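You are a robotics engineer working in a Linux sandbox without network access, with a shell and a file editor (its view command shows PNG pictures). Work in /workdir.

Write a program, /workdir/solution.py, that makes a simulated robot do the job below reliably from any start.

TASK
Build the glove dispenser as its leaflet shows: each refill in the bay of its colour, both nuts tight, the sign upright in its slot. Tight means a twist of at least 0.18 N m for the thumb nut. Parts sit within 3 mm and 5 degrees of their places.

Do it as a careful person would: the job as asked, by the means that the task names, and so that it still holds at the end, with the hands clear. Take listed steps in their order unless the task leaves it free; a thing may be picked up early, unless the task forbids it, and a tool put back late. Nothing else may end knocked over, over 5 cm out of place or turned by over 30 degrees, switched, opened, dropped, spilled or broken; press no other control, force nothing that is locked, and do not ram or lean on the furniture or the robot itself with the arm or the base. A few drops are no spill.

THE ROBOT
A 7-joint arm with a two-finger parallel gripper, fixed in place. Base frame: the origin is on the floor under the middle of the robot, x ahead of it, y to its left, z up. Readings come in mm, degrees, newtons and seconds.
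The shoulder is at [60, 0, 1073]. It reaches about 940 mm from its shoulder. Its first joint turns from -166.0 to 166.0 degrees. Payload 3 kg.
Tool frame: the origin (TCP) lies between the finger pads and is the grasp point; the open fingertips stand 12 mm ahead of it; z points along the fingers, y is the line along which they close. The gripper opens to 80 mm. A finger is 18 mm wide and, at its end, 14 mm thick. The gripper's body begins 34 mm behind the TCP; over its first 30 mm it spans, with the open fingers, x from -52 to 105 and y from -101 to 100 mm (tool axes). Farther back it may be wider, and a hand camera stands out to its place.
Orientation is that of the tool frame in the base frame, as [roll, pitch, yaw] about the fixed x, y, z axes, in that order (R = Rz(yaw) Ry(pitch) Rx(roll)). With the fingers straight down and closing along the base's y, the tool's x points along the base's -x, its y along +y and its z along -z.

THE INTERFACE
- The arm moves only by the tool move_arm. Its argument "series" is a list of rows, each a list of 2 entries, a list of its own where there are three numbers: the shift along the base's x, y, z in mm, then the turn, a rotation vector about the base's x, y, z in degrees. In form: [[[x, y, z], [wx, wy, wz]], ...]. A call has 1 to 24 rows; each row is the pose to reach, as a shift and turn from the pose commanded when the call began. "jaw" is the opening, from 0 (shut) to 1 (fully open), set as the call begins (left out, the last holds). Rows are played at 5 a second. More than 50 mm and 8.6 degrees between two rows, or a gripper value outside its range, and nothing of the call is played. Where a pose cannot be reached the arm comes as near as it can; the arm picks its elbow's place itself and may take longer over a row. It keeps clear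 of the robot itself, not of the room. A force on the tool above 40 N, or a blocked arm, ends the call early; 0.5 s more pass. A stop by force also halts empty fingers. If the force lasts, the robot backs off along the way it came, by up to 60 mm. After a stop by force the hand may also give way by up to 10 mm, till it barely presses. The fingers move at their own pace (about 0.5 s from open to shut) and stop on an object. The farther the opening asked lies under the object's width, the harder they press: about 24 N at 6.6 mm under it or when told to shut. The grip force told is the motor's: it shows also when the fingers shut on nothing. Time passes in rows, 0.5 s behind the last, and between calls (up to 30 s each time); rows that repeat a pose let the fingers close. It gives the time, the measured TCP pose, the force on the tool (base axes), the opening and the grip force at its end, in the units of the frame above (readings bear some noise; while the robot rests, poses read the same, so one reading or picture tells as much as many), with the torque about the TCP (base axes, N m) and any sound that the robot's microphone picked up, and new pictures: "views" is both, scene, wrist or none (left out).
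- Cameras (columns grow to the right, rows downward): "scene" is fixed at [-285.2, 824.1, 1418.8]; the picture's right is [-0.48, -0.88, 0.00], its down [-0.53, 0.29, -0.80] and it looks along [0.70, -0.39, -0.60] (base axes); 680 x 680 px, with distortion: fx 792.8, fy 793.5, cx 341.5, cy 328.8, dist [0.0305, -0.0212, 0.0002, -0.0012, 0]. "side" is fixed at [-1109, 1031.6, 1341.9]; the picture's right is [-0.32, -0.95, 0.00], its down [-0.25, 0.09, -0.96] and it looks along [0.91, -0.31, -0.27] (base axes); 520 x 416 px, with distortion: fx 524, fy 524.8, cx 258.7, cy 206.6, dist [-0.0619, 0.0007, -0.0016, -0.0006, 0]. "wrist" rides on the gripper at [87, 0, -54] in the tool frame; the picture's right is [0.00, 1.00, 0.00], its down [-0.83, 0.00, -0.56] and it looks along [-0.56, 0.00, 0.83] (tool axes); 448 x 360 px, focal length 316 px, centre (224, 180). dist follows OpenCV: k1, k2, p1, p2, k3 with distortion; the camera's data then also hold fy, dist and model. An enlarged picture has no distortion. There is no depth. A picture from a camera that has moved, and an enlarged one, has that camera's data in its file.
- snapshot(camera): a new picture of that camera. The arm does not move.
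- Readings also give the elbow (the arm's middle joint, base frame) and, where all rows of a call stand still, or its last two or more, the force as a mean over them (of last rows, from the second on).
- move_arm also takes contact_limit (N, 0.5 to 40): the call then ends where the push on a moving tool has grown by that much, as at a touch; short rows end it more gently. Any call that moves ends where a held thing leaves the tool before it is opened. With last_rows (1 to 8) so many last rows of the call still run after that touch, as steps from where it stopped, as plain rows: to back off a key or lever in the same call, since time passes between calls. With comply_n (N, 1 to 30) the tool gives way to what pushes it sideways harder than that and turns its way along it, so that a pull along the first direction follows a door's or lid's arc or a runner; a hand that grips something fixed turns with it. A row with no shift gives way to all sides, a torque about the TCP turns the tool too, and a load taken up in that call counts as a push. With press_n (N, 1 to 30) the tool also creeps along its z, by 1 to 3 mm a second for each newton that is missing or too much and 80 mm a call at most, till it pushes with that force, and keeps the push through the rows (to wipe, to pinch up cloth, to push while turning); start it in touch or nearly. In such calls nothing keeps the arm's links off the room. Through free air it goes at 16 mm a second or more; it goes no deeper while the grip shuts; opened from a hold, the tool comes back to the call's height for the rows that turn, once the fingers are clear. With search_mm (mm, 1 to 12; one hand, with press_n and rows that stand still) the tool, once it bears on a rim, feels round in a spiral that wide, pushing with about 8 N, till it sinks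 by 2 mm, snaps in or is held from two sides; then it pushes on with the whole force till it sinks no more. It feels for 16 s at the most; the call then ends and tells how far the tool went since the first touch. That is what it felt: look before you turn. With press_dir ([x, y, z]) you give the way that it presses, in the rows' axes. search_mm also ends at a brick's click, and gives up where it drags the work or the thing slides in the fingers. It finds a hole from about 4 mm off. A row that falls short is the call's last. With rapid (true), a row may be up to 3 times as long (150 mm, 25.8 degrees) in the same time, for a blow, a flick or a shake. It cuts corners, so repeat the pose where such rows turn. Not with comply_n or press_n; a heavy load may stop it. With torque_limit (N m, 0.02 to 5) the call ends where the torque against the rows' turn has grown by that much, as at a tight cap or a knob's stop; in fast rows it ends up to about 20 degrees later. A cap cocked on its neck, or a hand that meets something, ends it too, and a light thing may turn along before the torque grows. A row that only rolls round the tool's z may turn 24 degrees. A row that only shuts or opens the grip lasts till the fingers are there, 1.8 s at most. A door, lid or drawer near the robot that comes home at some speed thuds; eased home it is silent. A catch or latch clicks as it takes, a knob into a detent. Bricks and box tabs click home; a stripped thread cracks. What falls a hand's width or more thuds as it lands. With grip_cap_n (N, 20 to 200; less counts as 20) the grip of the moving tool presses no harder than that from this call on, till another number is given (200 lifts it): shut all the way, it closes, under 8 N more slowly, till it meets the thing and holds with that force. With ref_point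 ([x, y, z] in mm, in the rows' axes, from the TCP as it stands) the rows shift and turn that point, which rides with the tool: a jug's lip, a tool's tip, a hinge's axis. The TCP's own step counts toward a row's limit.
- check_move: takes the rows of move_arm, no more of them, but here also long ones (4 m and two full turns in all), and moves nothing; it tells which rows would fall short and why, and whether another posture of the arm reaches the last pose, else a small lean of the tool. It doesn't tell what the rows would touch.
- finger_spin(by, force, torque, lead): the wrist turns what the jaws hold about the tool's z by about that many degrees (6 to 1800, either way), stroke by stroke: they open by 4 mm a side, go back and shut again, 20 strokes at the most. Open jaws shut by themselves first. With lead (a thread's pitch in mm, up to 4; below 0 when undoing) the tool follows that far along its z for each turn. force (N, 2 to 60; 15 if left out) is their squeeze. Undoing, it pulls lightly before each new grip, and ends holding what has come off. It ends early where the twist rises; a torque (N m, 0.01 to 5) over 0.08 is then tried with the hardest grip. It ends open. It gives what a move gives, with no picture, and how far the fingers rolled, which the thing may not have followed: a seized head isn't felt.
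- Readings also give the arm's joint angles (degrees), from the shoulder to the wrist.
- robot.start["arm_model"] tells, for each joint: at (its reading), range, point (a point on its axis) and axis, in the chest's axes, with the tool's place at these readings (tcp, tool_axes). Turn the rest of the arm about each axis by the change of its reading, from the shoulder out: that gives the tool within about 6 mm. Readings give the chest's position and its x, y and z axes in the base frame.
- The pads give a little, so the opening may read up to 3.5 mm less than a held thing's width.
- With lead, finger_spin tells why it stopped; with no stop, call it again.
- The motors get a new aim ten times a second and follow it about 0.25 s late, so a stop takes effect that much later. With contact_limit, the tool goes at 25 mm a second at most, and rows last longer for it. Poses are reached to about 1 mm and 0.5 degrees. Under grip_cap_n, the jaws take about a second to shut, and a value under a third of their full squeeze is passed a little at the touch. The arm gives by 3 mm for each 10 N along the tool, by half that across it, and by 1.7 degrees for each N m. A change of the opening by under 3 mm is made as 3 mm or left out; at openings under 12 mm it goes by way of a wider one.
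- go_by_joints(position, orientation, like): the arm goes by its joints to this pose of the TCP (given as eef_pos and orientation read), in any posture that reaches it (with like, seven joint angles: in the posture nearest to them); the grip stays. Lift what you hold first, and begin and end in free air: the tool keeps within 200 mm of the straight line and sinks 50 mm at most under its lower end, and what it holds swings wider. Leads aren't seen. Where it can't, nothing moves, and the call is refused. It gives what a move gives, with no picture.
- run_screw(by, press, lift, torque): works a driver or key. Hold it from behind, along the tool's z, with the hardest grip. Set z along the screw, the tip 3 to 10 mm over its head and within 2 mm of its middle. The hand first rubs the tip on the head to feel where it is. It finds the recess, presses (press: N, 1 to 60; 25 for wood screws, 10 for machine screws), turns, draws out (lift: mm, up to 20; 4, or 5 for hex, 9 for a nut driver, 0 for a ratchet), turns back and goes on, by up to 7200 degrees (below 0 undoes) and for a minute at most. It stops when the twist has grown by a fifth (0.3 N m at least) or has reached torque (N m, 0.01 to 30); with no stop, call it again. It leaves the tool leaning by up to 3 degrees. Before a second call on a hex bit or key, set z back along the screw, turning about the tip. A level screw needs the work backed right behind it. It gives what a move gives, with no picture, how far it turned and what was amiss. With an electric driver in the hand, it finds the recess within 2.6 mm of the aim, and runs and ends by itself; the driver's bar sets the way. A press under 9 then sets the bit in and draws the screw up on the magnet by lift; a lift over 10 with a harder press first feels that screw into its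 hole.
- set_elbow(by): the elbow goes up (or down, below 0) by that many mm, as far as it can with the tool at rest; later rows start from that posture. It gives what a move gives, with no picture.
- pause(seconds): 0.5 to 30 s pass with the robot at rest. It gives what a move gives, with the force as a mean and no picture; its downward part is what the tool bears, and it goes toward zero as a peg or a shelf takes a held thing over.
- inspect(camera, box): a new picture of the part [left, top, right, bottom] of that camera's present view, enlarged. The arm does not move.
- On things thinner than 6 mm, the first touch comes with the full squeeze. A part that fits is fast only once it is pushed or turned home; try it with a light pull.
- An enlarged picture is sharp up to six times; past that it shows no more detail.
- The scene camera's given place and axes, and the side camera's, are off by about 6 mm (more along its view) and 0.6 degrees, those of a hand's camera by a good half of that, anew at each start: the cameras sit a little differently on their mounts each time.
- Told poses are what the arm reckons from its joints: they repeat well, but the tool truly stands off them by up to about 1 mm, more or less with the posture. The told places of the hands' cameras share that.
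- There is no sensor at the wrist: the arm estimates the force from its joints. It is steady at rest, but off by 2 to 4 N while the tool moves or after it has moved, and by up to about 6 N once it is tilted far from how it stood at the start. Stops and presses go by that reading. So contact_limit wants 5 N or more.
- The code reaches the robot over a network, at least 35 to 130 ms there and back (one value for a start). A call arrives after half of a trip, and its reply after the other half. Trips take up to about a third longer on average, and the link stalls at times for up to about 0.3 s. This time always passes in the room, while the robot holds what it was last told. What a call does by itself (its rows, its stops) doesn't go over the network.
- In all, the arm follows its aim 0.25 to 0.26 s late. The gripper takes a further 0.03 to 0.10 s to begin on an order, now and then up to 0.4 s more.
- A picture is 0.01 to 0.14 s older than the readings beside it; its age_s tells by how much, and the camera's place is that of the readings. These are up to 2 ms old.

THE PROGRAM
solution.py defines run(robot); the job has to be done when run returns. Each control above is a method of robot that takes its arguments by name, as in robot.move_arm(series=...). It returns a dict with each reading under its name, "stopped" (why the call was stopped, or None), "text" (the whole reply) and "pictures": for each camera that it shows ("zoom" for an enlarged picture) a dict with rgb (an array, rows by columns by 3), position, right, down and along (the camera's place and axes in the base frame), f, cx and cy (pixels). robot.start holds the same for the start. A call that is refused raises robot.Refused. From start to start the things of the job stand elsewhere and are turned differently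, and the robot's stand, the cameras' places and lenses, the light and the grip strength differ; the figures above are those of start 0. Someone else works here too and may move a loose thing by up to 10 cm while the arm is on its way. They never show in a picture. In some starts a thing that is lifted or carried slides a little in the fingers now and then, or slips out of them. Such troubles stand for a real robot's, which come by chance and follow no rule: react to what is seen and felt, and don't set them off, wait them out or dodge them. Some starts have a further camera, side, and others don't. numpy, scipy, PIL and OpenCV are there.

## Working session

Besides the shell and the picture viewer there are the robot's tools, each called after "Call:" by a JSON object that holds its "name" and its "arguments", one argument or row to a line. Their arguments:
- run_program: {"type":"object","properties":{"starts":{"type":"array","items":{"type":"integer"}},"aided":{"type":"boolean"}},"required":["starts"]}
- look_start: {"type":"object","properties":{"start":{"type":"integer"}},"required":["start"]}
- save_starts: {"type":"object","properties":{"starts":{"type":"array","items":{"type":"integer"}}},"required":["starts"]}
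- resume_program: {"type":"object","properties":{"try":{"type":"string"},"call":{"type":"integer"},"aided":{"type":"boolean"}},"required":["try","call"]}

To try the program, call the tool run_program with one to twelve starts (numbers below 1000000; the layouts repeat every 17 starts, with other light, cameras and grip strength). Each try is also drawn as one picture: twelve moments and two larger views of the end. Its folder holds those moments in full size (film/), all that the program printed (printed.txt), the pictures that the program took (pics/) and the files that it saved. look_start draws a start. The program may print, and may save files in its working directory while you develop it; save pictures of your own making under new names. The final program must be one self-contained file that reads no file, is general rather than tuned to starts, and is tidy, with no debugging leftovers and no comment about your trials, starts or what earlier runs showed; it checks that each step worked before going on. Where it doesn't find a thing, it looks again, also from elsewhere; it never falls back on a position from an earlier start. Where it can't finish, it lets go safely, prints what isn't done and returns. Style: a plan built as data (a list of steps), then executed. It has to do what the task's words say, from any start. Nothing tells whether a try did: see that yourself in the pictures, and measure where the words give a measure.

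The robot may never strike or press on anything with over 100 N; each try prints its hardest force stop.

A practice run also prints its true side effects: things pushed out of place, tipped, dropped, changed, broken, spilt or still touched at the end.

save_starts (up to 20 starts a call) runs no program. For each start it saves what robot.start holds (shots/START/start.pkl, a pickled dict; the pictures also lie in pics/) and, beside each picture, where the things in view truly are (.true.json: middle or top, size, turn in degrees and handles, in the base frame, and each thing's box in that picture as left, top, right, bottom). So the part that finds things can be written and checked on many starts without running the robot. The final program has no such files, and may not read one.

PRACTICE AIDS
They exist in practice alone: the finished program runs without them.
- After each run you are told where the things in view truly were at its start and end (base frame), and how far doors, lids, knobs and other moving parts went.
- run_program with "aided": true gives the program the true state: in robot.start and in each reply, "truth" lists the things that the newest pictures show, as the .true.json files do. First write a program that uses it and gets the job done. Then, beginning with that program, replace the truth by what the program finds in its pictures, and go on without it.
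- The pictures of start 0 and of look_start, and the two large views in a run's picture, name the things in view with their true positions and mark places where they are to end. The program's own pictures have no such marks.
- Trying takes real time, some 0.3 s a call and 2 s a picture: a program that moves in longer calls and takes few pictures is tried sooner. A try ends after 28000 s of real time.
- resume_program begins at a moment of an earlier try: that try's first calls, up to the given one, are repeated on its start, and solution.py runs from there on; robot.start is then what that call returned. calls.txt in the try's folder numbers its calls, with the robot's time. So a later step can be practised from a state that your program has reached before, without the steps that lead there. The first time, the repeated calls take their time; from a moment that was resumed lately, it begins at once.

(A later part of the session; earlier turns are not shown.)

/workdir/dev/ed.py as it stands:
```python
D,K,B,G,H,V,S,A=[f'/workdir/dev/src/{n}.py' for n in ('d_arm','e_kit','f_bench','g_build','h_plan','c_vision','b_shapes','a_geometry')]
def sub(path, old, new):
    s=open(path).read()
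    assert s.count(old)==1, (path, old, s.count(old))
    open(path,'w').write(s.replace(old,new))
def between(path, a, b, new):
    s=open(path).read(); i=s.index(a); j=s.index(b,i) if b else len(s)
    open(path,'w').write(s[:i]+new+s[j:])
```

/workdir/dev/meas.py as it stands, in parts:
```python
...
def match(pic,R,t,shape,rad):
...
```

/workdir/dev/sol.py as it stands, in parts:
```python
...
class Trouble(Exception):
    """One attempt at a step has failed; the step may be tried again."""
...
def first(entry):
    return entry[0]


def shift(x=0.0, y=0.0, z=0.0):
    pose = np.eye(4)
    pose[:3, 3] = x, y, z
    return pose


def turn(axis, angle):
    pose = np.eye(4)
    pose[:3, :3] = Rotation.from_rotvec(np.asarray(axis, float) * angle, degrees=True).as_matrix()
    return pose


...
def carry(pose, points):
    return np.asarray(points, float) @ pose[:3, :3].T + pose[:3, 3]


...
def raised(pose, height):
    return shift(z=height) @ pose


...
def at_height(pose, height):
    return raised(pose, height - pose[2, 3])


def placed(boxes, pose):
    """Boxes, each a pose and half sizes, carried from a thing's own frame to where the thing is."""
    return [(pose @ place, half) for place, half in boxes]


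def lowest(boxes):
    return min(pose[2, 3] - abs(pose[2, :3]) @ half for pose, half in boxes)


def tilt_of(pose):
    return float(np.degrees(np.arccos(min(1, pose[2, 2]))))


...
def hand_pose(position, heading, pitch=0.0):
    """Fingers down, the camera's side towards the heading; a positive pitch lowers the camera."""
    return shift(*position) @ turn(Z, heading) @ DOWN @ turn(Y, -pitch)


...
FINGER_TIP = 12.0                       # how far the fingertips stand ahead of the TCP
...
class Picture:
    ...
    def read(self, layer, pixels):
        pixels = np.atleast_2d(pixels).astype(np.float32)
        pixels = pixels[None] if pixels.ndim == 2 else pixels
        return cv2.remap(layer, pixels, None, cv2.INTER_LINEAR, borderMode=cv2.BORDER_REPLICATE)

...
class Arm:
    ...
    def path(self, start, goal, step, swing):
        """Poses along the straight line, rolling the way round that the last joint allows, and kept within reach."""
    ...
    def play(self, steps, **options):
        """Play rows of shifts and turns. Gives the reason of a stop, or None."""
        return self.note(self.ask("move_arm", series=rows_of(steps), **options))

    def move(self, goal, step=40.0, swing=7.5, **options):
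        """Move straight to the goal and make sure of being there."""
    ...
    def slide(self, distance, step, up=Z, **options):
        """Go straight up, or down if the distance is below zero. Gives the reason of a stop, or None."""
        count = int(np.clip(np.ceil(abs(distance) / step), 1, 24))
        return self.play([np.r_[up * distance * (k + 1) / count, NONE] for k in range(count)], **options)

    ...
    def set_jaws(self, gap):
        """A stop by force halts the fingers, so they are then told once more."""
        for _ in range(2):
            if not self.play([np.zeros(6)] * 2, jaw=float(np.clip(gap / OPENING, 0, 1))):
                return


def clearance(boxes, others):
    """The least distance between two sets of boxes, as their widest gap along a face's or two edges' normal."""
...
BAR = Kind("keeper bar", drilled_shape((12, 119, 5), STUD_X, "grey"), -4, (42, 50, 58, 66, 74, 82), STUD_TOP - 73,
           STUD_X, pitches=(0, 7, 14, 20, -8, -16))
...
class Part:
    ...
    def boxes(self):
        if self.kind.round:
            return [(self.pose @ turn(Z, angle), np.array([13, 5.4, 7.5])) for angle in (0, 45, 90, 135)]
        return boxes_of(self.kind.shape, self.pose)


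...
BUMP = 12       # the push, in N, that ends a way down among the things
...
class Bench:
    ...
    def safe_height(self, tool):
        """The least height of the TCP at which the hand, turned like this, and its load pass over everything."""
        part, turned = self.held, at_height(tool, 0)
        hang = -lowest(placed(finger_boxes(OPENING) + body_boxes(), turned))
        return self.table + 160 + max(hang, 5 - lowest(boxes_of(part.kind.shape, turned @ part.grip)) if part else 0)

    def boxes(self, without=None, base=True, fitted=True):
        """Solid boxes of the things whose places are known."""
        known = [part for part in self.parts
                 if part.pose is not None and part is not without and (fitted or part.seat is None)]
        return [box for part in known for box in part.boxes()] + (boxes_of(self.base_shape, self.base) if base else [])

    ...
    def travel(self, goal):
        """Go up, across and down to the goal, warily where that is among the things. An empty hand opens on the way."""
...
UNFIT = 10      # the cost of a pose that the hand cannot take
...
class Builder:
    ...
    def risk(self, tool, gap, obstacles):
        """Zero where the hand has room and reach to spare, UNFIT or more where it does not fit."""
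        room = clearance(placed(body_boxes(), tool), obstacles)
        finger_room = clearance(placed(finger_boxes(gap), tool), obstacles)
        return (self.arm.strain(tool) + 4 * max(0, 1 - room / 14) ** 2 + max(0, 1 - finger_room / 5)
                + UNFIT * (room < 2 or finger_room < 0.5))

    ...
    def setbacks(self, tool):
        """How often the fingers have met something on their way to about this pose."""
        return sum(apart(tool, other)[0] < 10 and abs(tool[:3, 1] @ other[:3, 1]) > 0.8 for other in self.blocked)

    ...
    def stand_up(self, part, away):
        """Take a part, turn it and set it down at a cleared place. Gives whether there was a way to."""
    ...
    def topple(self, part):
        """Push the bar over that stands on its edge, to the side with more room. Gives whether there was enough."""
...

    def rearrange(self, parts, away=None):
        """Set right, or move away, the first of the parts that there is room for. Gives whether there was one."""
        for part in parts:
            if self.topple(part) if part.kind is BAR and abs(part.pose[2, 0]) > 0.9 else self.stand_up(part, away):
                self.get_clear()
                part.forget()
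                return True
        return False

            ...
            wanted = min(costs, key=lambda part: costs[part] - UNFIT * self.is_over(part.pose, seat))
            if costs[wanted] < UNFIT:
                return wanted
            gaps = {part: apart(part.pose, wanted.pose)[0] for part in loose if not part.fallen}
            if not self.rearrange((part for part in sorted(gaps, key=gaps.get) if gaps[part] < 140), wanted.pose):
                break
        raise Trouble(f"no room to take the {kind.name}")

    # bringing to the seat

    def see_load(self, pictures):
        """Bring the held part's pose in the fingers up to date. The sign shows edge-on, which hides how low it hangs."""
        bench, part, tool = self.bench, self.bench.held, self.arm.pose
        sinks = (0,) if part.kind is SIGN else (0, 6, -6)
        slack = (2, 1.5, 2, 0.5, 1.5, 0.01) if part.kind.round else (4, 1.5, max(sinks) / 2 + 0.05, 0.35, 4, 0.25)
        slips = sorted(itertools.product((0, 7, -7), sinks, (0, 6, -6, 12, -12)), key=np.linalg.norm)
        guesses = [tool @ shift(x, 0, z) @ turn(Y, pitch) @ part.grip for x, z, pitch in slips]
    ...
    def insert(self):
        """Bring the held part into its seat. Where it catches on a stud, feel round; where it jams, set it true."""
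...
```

View /workdir/runs/042_start97/film.png

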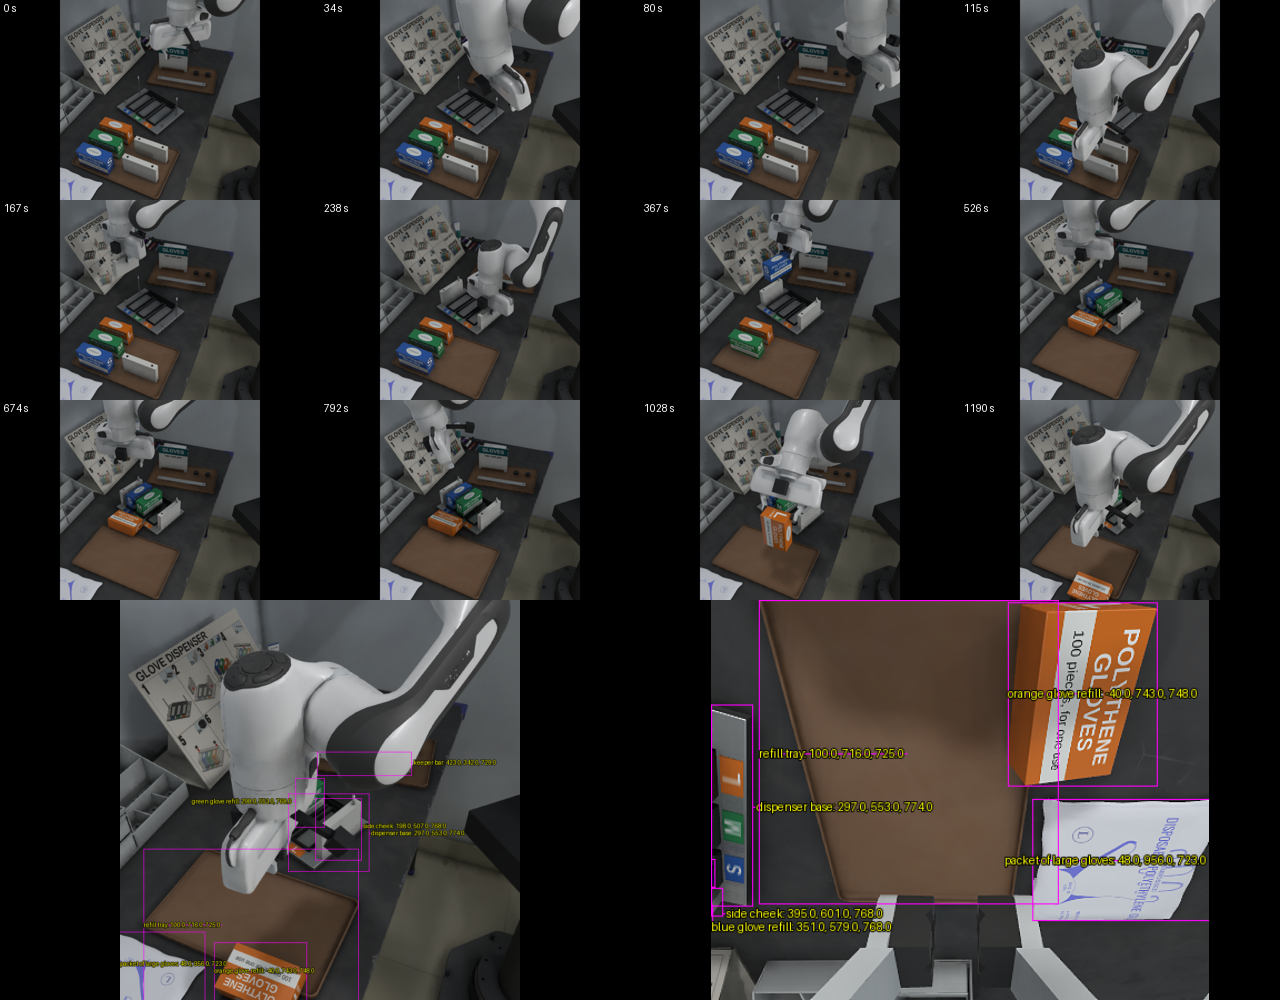

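```bash
cd /workdir && grep -n -E "^> (fit|stand_up|take|spot_f)|^!|TURN|FALLEN|CHECK|built|Could" runs/042_start97/printed.txt | cut -c1-200 | sed -n 14,90p; grep -n "FIT" runs/042_start97/printed.txt | awk '$3=="spot_fallen" && $6>0.66' | cut -c1-150 | head -20
```

```text
364:> take blue refill
409:> fit green refill
428:> take green refill
472:> fit orange refill
487:> take orange refill
493:! line_up: Trouble stopped in row 6: the held thing left the tool; the commanded pose is now the measured one
498:> fit orange refill
521:> spot_fallen orange refill
535: FALLEN (array([243.76, 675.09, 745.79]), array([-0.99, -0.01, -0.16]))
537:> stand_up orange refill
539: TURN none
540:! fit: Trouble no room to take the orange refill
544:> fit orange refill
568:> spot_fallen orange refill
582: FALLEN (array([243.77, 675.15, 745.64]), array([-0.99, -0.01, -0.16]))
584:> stand_up orange refill
586: TURN none
587:! fit: Trouble no room to take the orange refill
591:> fit orange refill
614:> spot_fallen orange refill
628: FALLEN (array([243.86, 675.07, 745.41]), array([-0.99, -0.01, -0.16]))
630:> stand_up orange refill
632: TURN none
633:! fit: Trouble no room to take the orange refill
637:> fit orange refill
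660:> spot_fallen orange refill
673: FALLEN (array([243.71, 675.14, 745.41]), array([-0.99, -0.01, -0.16]))
675:> stand_up orange refill
677: TURN none
678:! fit: Trouble no room to take the orange refill
682:> fit orange refill
707:> spot_fallen orange refill
720: FALLEN (array([243.73, 675.11, 745.19]), array([-0.99, -0.01, -0.16]))
722:> stand_up orange refill
724: TURN none
725:! fit: Trouble no room to take the orange refill
729:> fit orange refill
753:> spot_fallen orange refill
767: FALLEN (array([243.62, 675.11, 745.66]), array([-0.99, -0.01, -0.16]))
769:> stand_up orange refill
771: TURN none
772:! fit: Trouble no room to take the orange refill
776:> fit orange refill
801:> spot_fallen orange refill
815: FALLEN (array([243.73, 675.15, 745.63]), array([-0.99, -0.01, -0.16]))
817:> stand_up orange refill
819:  #607 CHECK 9 every row is in reach
820: TURN cost 20.79 gap 80.0 at [-23. -49.  -0.] tool z [ 0.47  0.53 -0.71] x [0.63 0.37 0.69] then z [-0.49  0.51 -0.71] rest [ 15.35 688.84 781.  ] up [ 0. -1.  0.]
836:> take orange refill
860:> spot_fallen orange refill
873: FALLEN (array([ 16.78, 687.56, 780.91]), array([-0.,  1., -0.]))
875:> stand_up orange refill
877:  #652 CHECK 9 every row is in reach
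878: TURN cost 1.00 gap 50.0 at [-0.  0. 28.] tool z [ 0.63  0.59 -0.5 ] x [0.37 0.34 0.87] then z [ 0.36  0.35 -0.87] rest [ 15.35 688.84 759.  ] up [0. 0. 1.]
892:> take orange refill
933:> take orange refill
939:! line_up: Trouble stopped in row 5: the held thing left the tool; the commanded pose is now the measured one
944:Could not fit the orange refill: stopped in row 5: the held thing left the tool; the commanded pose is now the measured one.
529: FIT50 spot_fallen x1 sup 0.91 col 0.95 seen 1.00 moved [ 0.76  0.24  0.06  0.07 -0.58 -0.59] at [243.76 675.09 745.79] yaw 132.99 pics [404, 407,
530: FIT51 spot_fallen x1 sup 0.91 col 0.95 seen 1.00 moved [ 0.6   0.19 -0.07  0.01 -0.15 -0.58] at [243.76 675.09 745.79] yaw 132.96 pics [404, 407,
576: FIT56 spot_fallen x1 sup 0.92 col 0.89 seen 1.00 moved [ 1.25  0.68 -0.27  0.11  0.4   0.1 ] at [243.77 675.16 745.64] yaw 132.40 pics [437, 440,
577: FIT57 spot_fallen x1 sup 0.92 col 0.89 seen 1.00 moved [ 4.82  1.81  1.29  0.64 -3.31 -4.5 ] at [243.77 675.15 745.64] yaw 132.37 pics [437, 440,
578: FIT58 spot_fallen x1 sup 0.92 col 0.89 seen 1.00 moved [ 4.44  1.68 -0.82 -0.34  1.41 -4.86] at [243.77 675.15 745.64] yaw 132.43 pics [437, 440,
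579: FIT59 spot_fallen x2 sup 0.90 col 0.89 seen 1.00 moved [ 3.67  1.18 -0.77 -0.24  1.23 -6.39] at [243.76 675.21 745.56] yaw 131.72 pics [437, 440,
580: FIT60 spot_fallen x1 sup 0.87 col 0.33 seen 1.00 moved [ 4.85 -1.85 -1.29  0.66  3.33  4.39] at [243.73 675.18 745.69] yaw 132.40 pics [437, 440,
581: FIT61 spot_fallen x2 sup 0.85 col 0.33 seen 1.00 moved [ 3.6  -1.16  0.82 -0.21 -1.34  6.4 ] at [243.71 675.25 745.59] yaw 131.45 pics [437, 440,
622: FIT62 spot_fallen x1 sup 0.91 col 0.91 seen 1.00 moved [ 4.24  1.21  1.62  0.76 -3.94 -5.29] at [243.86 675.07 745.43] yaw 132.37 pics [468, 472,
623: FIT63 spot_fallen x1 sup 0.91 col 0.91 seen 1.00 moved [ 3.58  1.02 -0.45 -0.2   1.02 -5.45] at [243.87 675.07 745.43] yaw 132.38 pics [468, 472,
624: FIT64 spot_fallen x1 sup 0.91 col 0.91 seen 1.00 moved [ 4.14  1.21 -0.42 -0.18  0.91 -5.13] at [243.87 675.06 745.41] yaw 132.33 pics [468, 472,
625: FIT65 spot_fallen x1 sup 0.91 col 0.91 seen 1.00 moved [ 3.55  0.8  -0.45 -0.17  0.98 -6.65] at [243.86 675.07 745.41] yaw 132.30 pics [468, 472,
626: FIT66 spot_fallen x1 sup 0.88 col 0.33 seen 1.00 moved [ 3.24 -0.71  0.27  0.02 -0.57  6.83] at [243.81 675.1  745.51] yaw 132.51 pics [468, 472,
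627: FIT67 spot_fallen x1 sup 0.88 col 0.33 seen 1.00 moved [ 4.17 -1.19 -1.5   0.79  3.67  5.34] at [243.8  675.09 745.54] yaw 132.65 pics [468, 472,
667: FIT68 spot_fallen x1 sup 0.93 col 0.93 seen 1.00 moved [ 4.61  1.39  1.41  0.67 -3.63 -4.98] at [243.71 675.14 745.41] yaw 133.92 pics [500, 503,
668: FIT69 spot_fallen x1 sup 0.93 col 0.93 seen 1.00 moved [ 3.82  1.09 -0.63 -0.25  1.13 -5.59] at [243.71 675.14 745.4 ] yaw 133.90 pics [500, 503,
669: FIT70 spot_fallen x1 sup 0.93 col 0.93 seen 1.00 moved [ 4.42  1.31 -0.66 -0.26  1.13 -5.1 ] at [243.7  675.13 745.4 ] yaw 134.01 pics [500, 503,
670: FIT71 spot_fallen x1 sup 0.93 col 0.93 seen 1.00 moved [ 3.59  0.84 -0.6  -0.22  1.07 -6.6 ] at [243.71 675.14 745.39] yaw 133.83 pics [500, 503,
671: FIT72 spot_fallen x1 sup 0.88 col 0.33 seen 1.00 moved [ 6.86 -2.6  -3.35  0.59  8.34  2.56] at [243.6  675.24 745.55] yaw 134.08 pics [500, 503,
672: FIT73 spot_fallen x1 sup 0.87 col 0.33 seen 1.00 moved [ 4.52 -1.37 -1.29  0.73  3.43  5.1 ] at [243.64 675.2  745.53] yaw 134.51 pics [500, 503,
```

```bash
cd /workdir && cat > /tmp/sl.py <<'E'
import glob,re,os
n=0
for d in sorted(glob.glob('/workdir/runs/0[234]*_start*')):
    name=os.path.basename(d)
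    if name[:3] in('027','035','029','030','033','034','038','039','040','041') or not os.path.exists(d+'/states.pkl'): continue
    L=open(d+'/printed.txt').read().splitlines(); cur=''; out=[]; n+=1
    if any('INJECT' in l for l in L): print(name,'inj'); continue
    for i,l in enumerate(L):
        if l.startswith('> take '): cur=l[7:]; t0=None
        m=re.match(r'  #\d+ t(\d+) .*-> \[([\d., -]+)\]',l)
        if m:
            t=int(m[1]); z=m[2].split(',')[2]
            if cur and t0 is None: t0=t
        if l.startswith('! ') and ('left the tool' in l or 'does not sit in the fingers' in l): out.append(f"{cur}@{l[2:].split(':')[0]} +{t-t0}s z{z.strip()}"+(' BG' if 'BadGrip' in l else ''))
    g=[float(x) for x in re.findall(r"'jaw': 0.0} -> .*? g[\d.]+/([\d.]+)",'\n'.join(L))]
    if out: print(name,f'grip {sorted(g)[len(g)//2]:.0f}',out,'OK' if any('is built' in l for l in L) else 'FAIL')
print(n)
E
python /tmp/sl.py
```

```text
024_start12 grip 38 ['cheek@take +12s z810.3', 'cheek@line_up +14s z906.5'] FAIL
026_start24 grip 31 ['blue refill@insert +25s z826.7', 'green refill@line_up +27s z860.5'] OK
026_start29 grip 45 ['blue refill@line_up +15s z927.2', 'green refill@line_up +41s z913.0', 'green refill@take +17s z815.5'] OK
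026_start32 grip 42 ['keeper bar@line_up +18s z848.5'] OK
026_start33 grip 33 ['cheek@line_up +19s z946.4'] FAIL
028_start45 grip 32 ['cheek@take +2s z810.8'] OK
031_start49 grip 39 ['keeper bar@line_up +3s z895.2'] FAIL
031_start51 grip 31 ['blue refill@line_up +9s z821.8', 'green refill@take +2s z816.3'] FAIL
032_start51 grip 31 ['blue refill@line_up +3s z909.6'] OK
032_start63 grip 41 ['orange refill@line_up +3s z948.7', 'keeper bar@take +1s z764.9'] OK
036_start71 grip 31 ['green refill@line_up +3s z953.0'] OK
036_start75 grip 42 ['blue refill@line_up +11s z827.9'] OK
037_start81 grip 35 ['green refill@line_up +10s z823.5'] OK
037_start87 grip 32 ['cheek@line_up +6s z945.6'] FAIL
042_start96 grip 32 ['blue refill@line_up +10s z825.1'] OK
042_start97 grip 30 ['cheek@take +2s z810.3', 'blue refill@take +1s z818.7', 'orange refill@line_up +3s z952.5', 'orange refill@line_up +3s z940.6'] FAIL
111
```

```bash
cd /workdir && cat > /tmp/e4.py <<'E'
import sys; sys.path.insert(0,'/workdir/dev')
from ed import *
sub(A,'''def tilt_of(pose):''','''def highest(boxes):
    return max(pose[2, 3] + abs(pose[2, :3]) @ half for pose, half in boxes)


def tilt_of(pose):''')
between(G,'''    def rearrange(self, parts, away=None):''','''    # bringing to the seat''','''    def drag(self, part):
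        """Press on a part that lies flat and pull it to where it has more room. Gives whether there was a way to."""
        arm, bench, half = self.arm, self.bench, part.kind.shape.half
        own, flatness = [(part.pose, half)], abs(part.pose[2, half.argmin()])
        if flatness < 0.7:
            return False
        top = part.pose[:3, 3] + Z * (half.min() / flatness + FINGER_TIP)
        obstacles = [box for box in bench.boxes(without=part) if highest([box]) > lowest(own) + 3]
        pulls = []
        for way in range(0, 360, 20):
            path = [shift(*carry(turn(Z, way), X * far)) for far in range(3, 31, 3)]
            gain = np.mean([clearance(placed(own, step), obstacles) for step in path]) - clearance(own, obstacles)
            for heading, pitch in itertools.product(range(0, 360, 30), (0, 15, -20)) if gain > 3 else ():
                start = hand_pose(top, heading, pitch)
                cost = sum(self.risk(tool, 0, obstacles) + 3 * self.setbacks(tool) for tool in (start, path[-1] @ start))
                if cost < UNFIT:
                    pulls.append((cost + abs(pitch) / 20 - gain / 3, start, path))
        if not pulls:
            return False
        _, start, path = min(pulls, key=first)
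        self.blocked.append(path[-1] @ start)
        bench.travel(at_height(start, bench.safe_height(start)))
        arm.set_jaws(0)
        arm.move(raised(start, 12), contact_limit=BUMP)
        if not arm.slide(-24, 2, contact_limit=7):
            raise Trouble(f"the {part.kind.name} is not where it was")
        arm.play(map(to_twist, path), press_n=10, press_dir=[0, 0, -1])
        return True

    def right(self, part):
        on_edge = part.kind is BAR and abs(part.pose[2, 0]) > 0.9
        return self.topple(part) if on_edge else self.stand_up(part)

    def remedies(self, loose, wanted):
        """What may be done to get at the wanted part, the best first."""
        yield wanted, self.drag

    def choose(self, kind, seat):
        pass

''')
E
echo skip
```

```text
skip
```

```bash
cd /workdir && ls dev dev/src && wc -l dev/src/* && cat /tmp/e4.py
```

```text
dev:
build.py
cal009.pkl
dbg.py
draw.py
drops.py
e1.py
e_step.py
ed.py
ex1.py
ex2.py
ex_lib.py
fc.py
fm.py
ft1.py
ft2.py
ft3.py
gp.py
gp2.py
hist.py
inj.py
judge.py
lay.py
lg.sh
lg2.sh
meas.py
meas2.py
meas3.py
mkresume.py
mock1.py
mont.py
mv.py
names.py
off.py
ov.sh
probe.py
rect.py
seat2.py
seat3.py
seatstat.py
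sf1.py
sg1.py
sg2.py
sg3.py
sgstat.py
slides.py
sol.py
sp1.py
sp2.py
sp3.py
sp4.py
src
src_022
src_024
src_025
src_026
src_027
src_028
src_031
src_031b
src_032
src_036
src_042
stat.py
t1.py
tq1.py
tq2.py
v1.py
v2.py
v3.py
v4.py
v5.py
v6.py
v7.py
v8.py
v9.py

dev/src:
a_geometry.py
b_shapes.py
c_vision.py
d_arm.py
e_kit.py
f_bench.py
g_build.py
h_plan.py
  137 dev/src/a_geometry.py
  210 dev/src/b_shapes.py
  316 dev/src/c_vision.py
  184 dev/src/d_arm.py
  124 dev/src/e_kit.py
  368 dev/src/f_bench.py
  579 dev/src/g_build.py
   58 dev/src/h_plan.py
 1976 total
import sys; sys.path.insert(0,'/workdir/dev')
from ed import *
sub(A,'''def tilt_of(pose):''','''def highest(boxes):
    return max(pose[2, 3] + abs(pose[2, :3]) @ half for pose, half in boxes)


def tilt_of(pose):''')
between(G,'''    def rearrange(self, parts, away=None):''','''    # bringing to the seat''','''    def drag(self, part):
        """Press on a part that lies flat and pull it to where it has more room. Gives whether there was a way to."""
        arm, bench, half = self.arm, self.bench, part.kind.shape.half
        own, flatness = [(part.pose, half)], abs(part.pose[2, half.argmin()])
        if flatness < 0.7:
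            return False
        top = part.pose[:3, 3] + Z * (half.min() / flatness + FINGER_TIP)
        obstacles = [box for box in bench.boxes(without=part) if highest([box]) > lowest(own) + 3]
        pulls = []
        for way in range(0, 360, 20):
            path = [shift(*carry(turn(Z, way), X * far)) for far in range(3, 31, 3)]
            gain = np.mean([clearance(placed(own, step), obstacles) for step in path]) - clearance(own, obstacles)
            for heading, pitch in itertools.product(range(0, 360, 30), (0, 15, -20)) if gain > 3 else ():
                start = hand_pose(top, heading, pitch)
                cost = sum(self.risk(tool, 0, obstacles) + 3 * self.setbacks(tool) for tool in (start, path[-1] @ start))
                if cost < UNFIT:
                    pulls.append((cost + abs(pitch) / 20 - gain / 3, start, path))
        if not pulls:
            return False
        _, start, path = min(pulls, key=first)
        self.blocked.append(path[-1] @ start)
        bench.travel(at_height(start, bench.safe_height(start)))
        arm.set_jaws(0)
        arm.move(raised(start, 12), contact_limit=BUMP)
        if not arm.slide(-24, 2, contact_limit=7):
            raise Trouble(f"the {part.kind.name} is not where it was")
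        arm.play(map(to_twist, path), press_n=10, press_dir=[0, 0, -1])
        return True

    def right(self, part):
        on_edge = part.kind is BAR and abs(part.pose[2, 0]) > 0.9
        return self.topple(part) if on_edge else self.stand_up(part)

    def remedies(self, loose, wanted):
        """What may be done to get at the wanted part, the best first."""
        yield wanted, self.drag

    def choose(self, kind, seat):
        pass

''')
```

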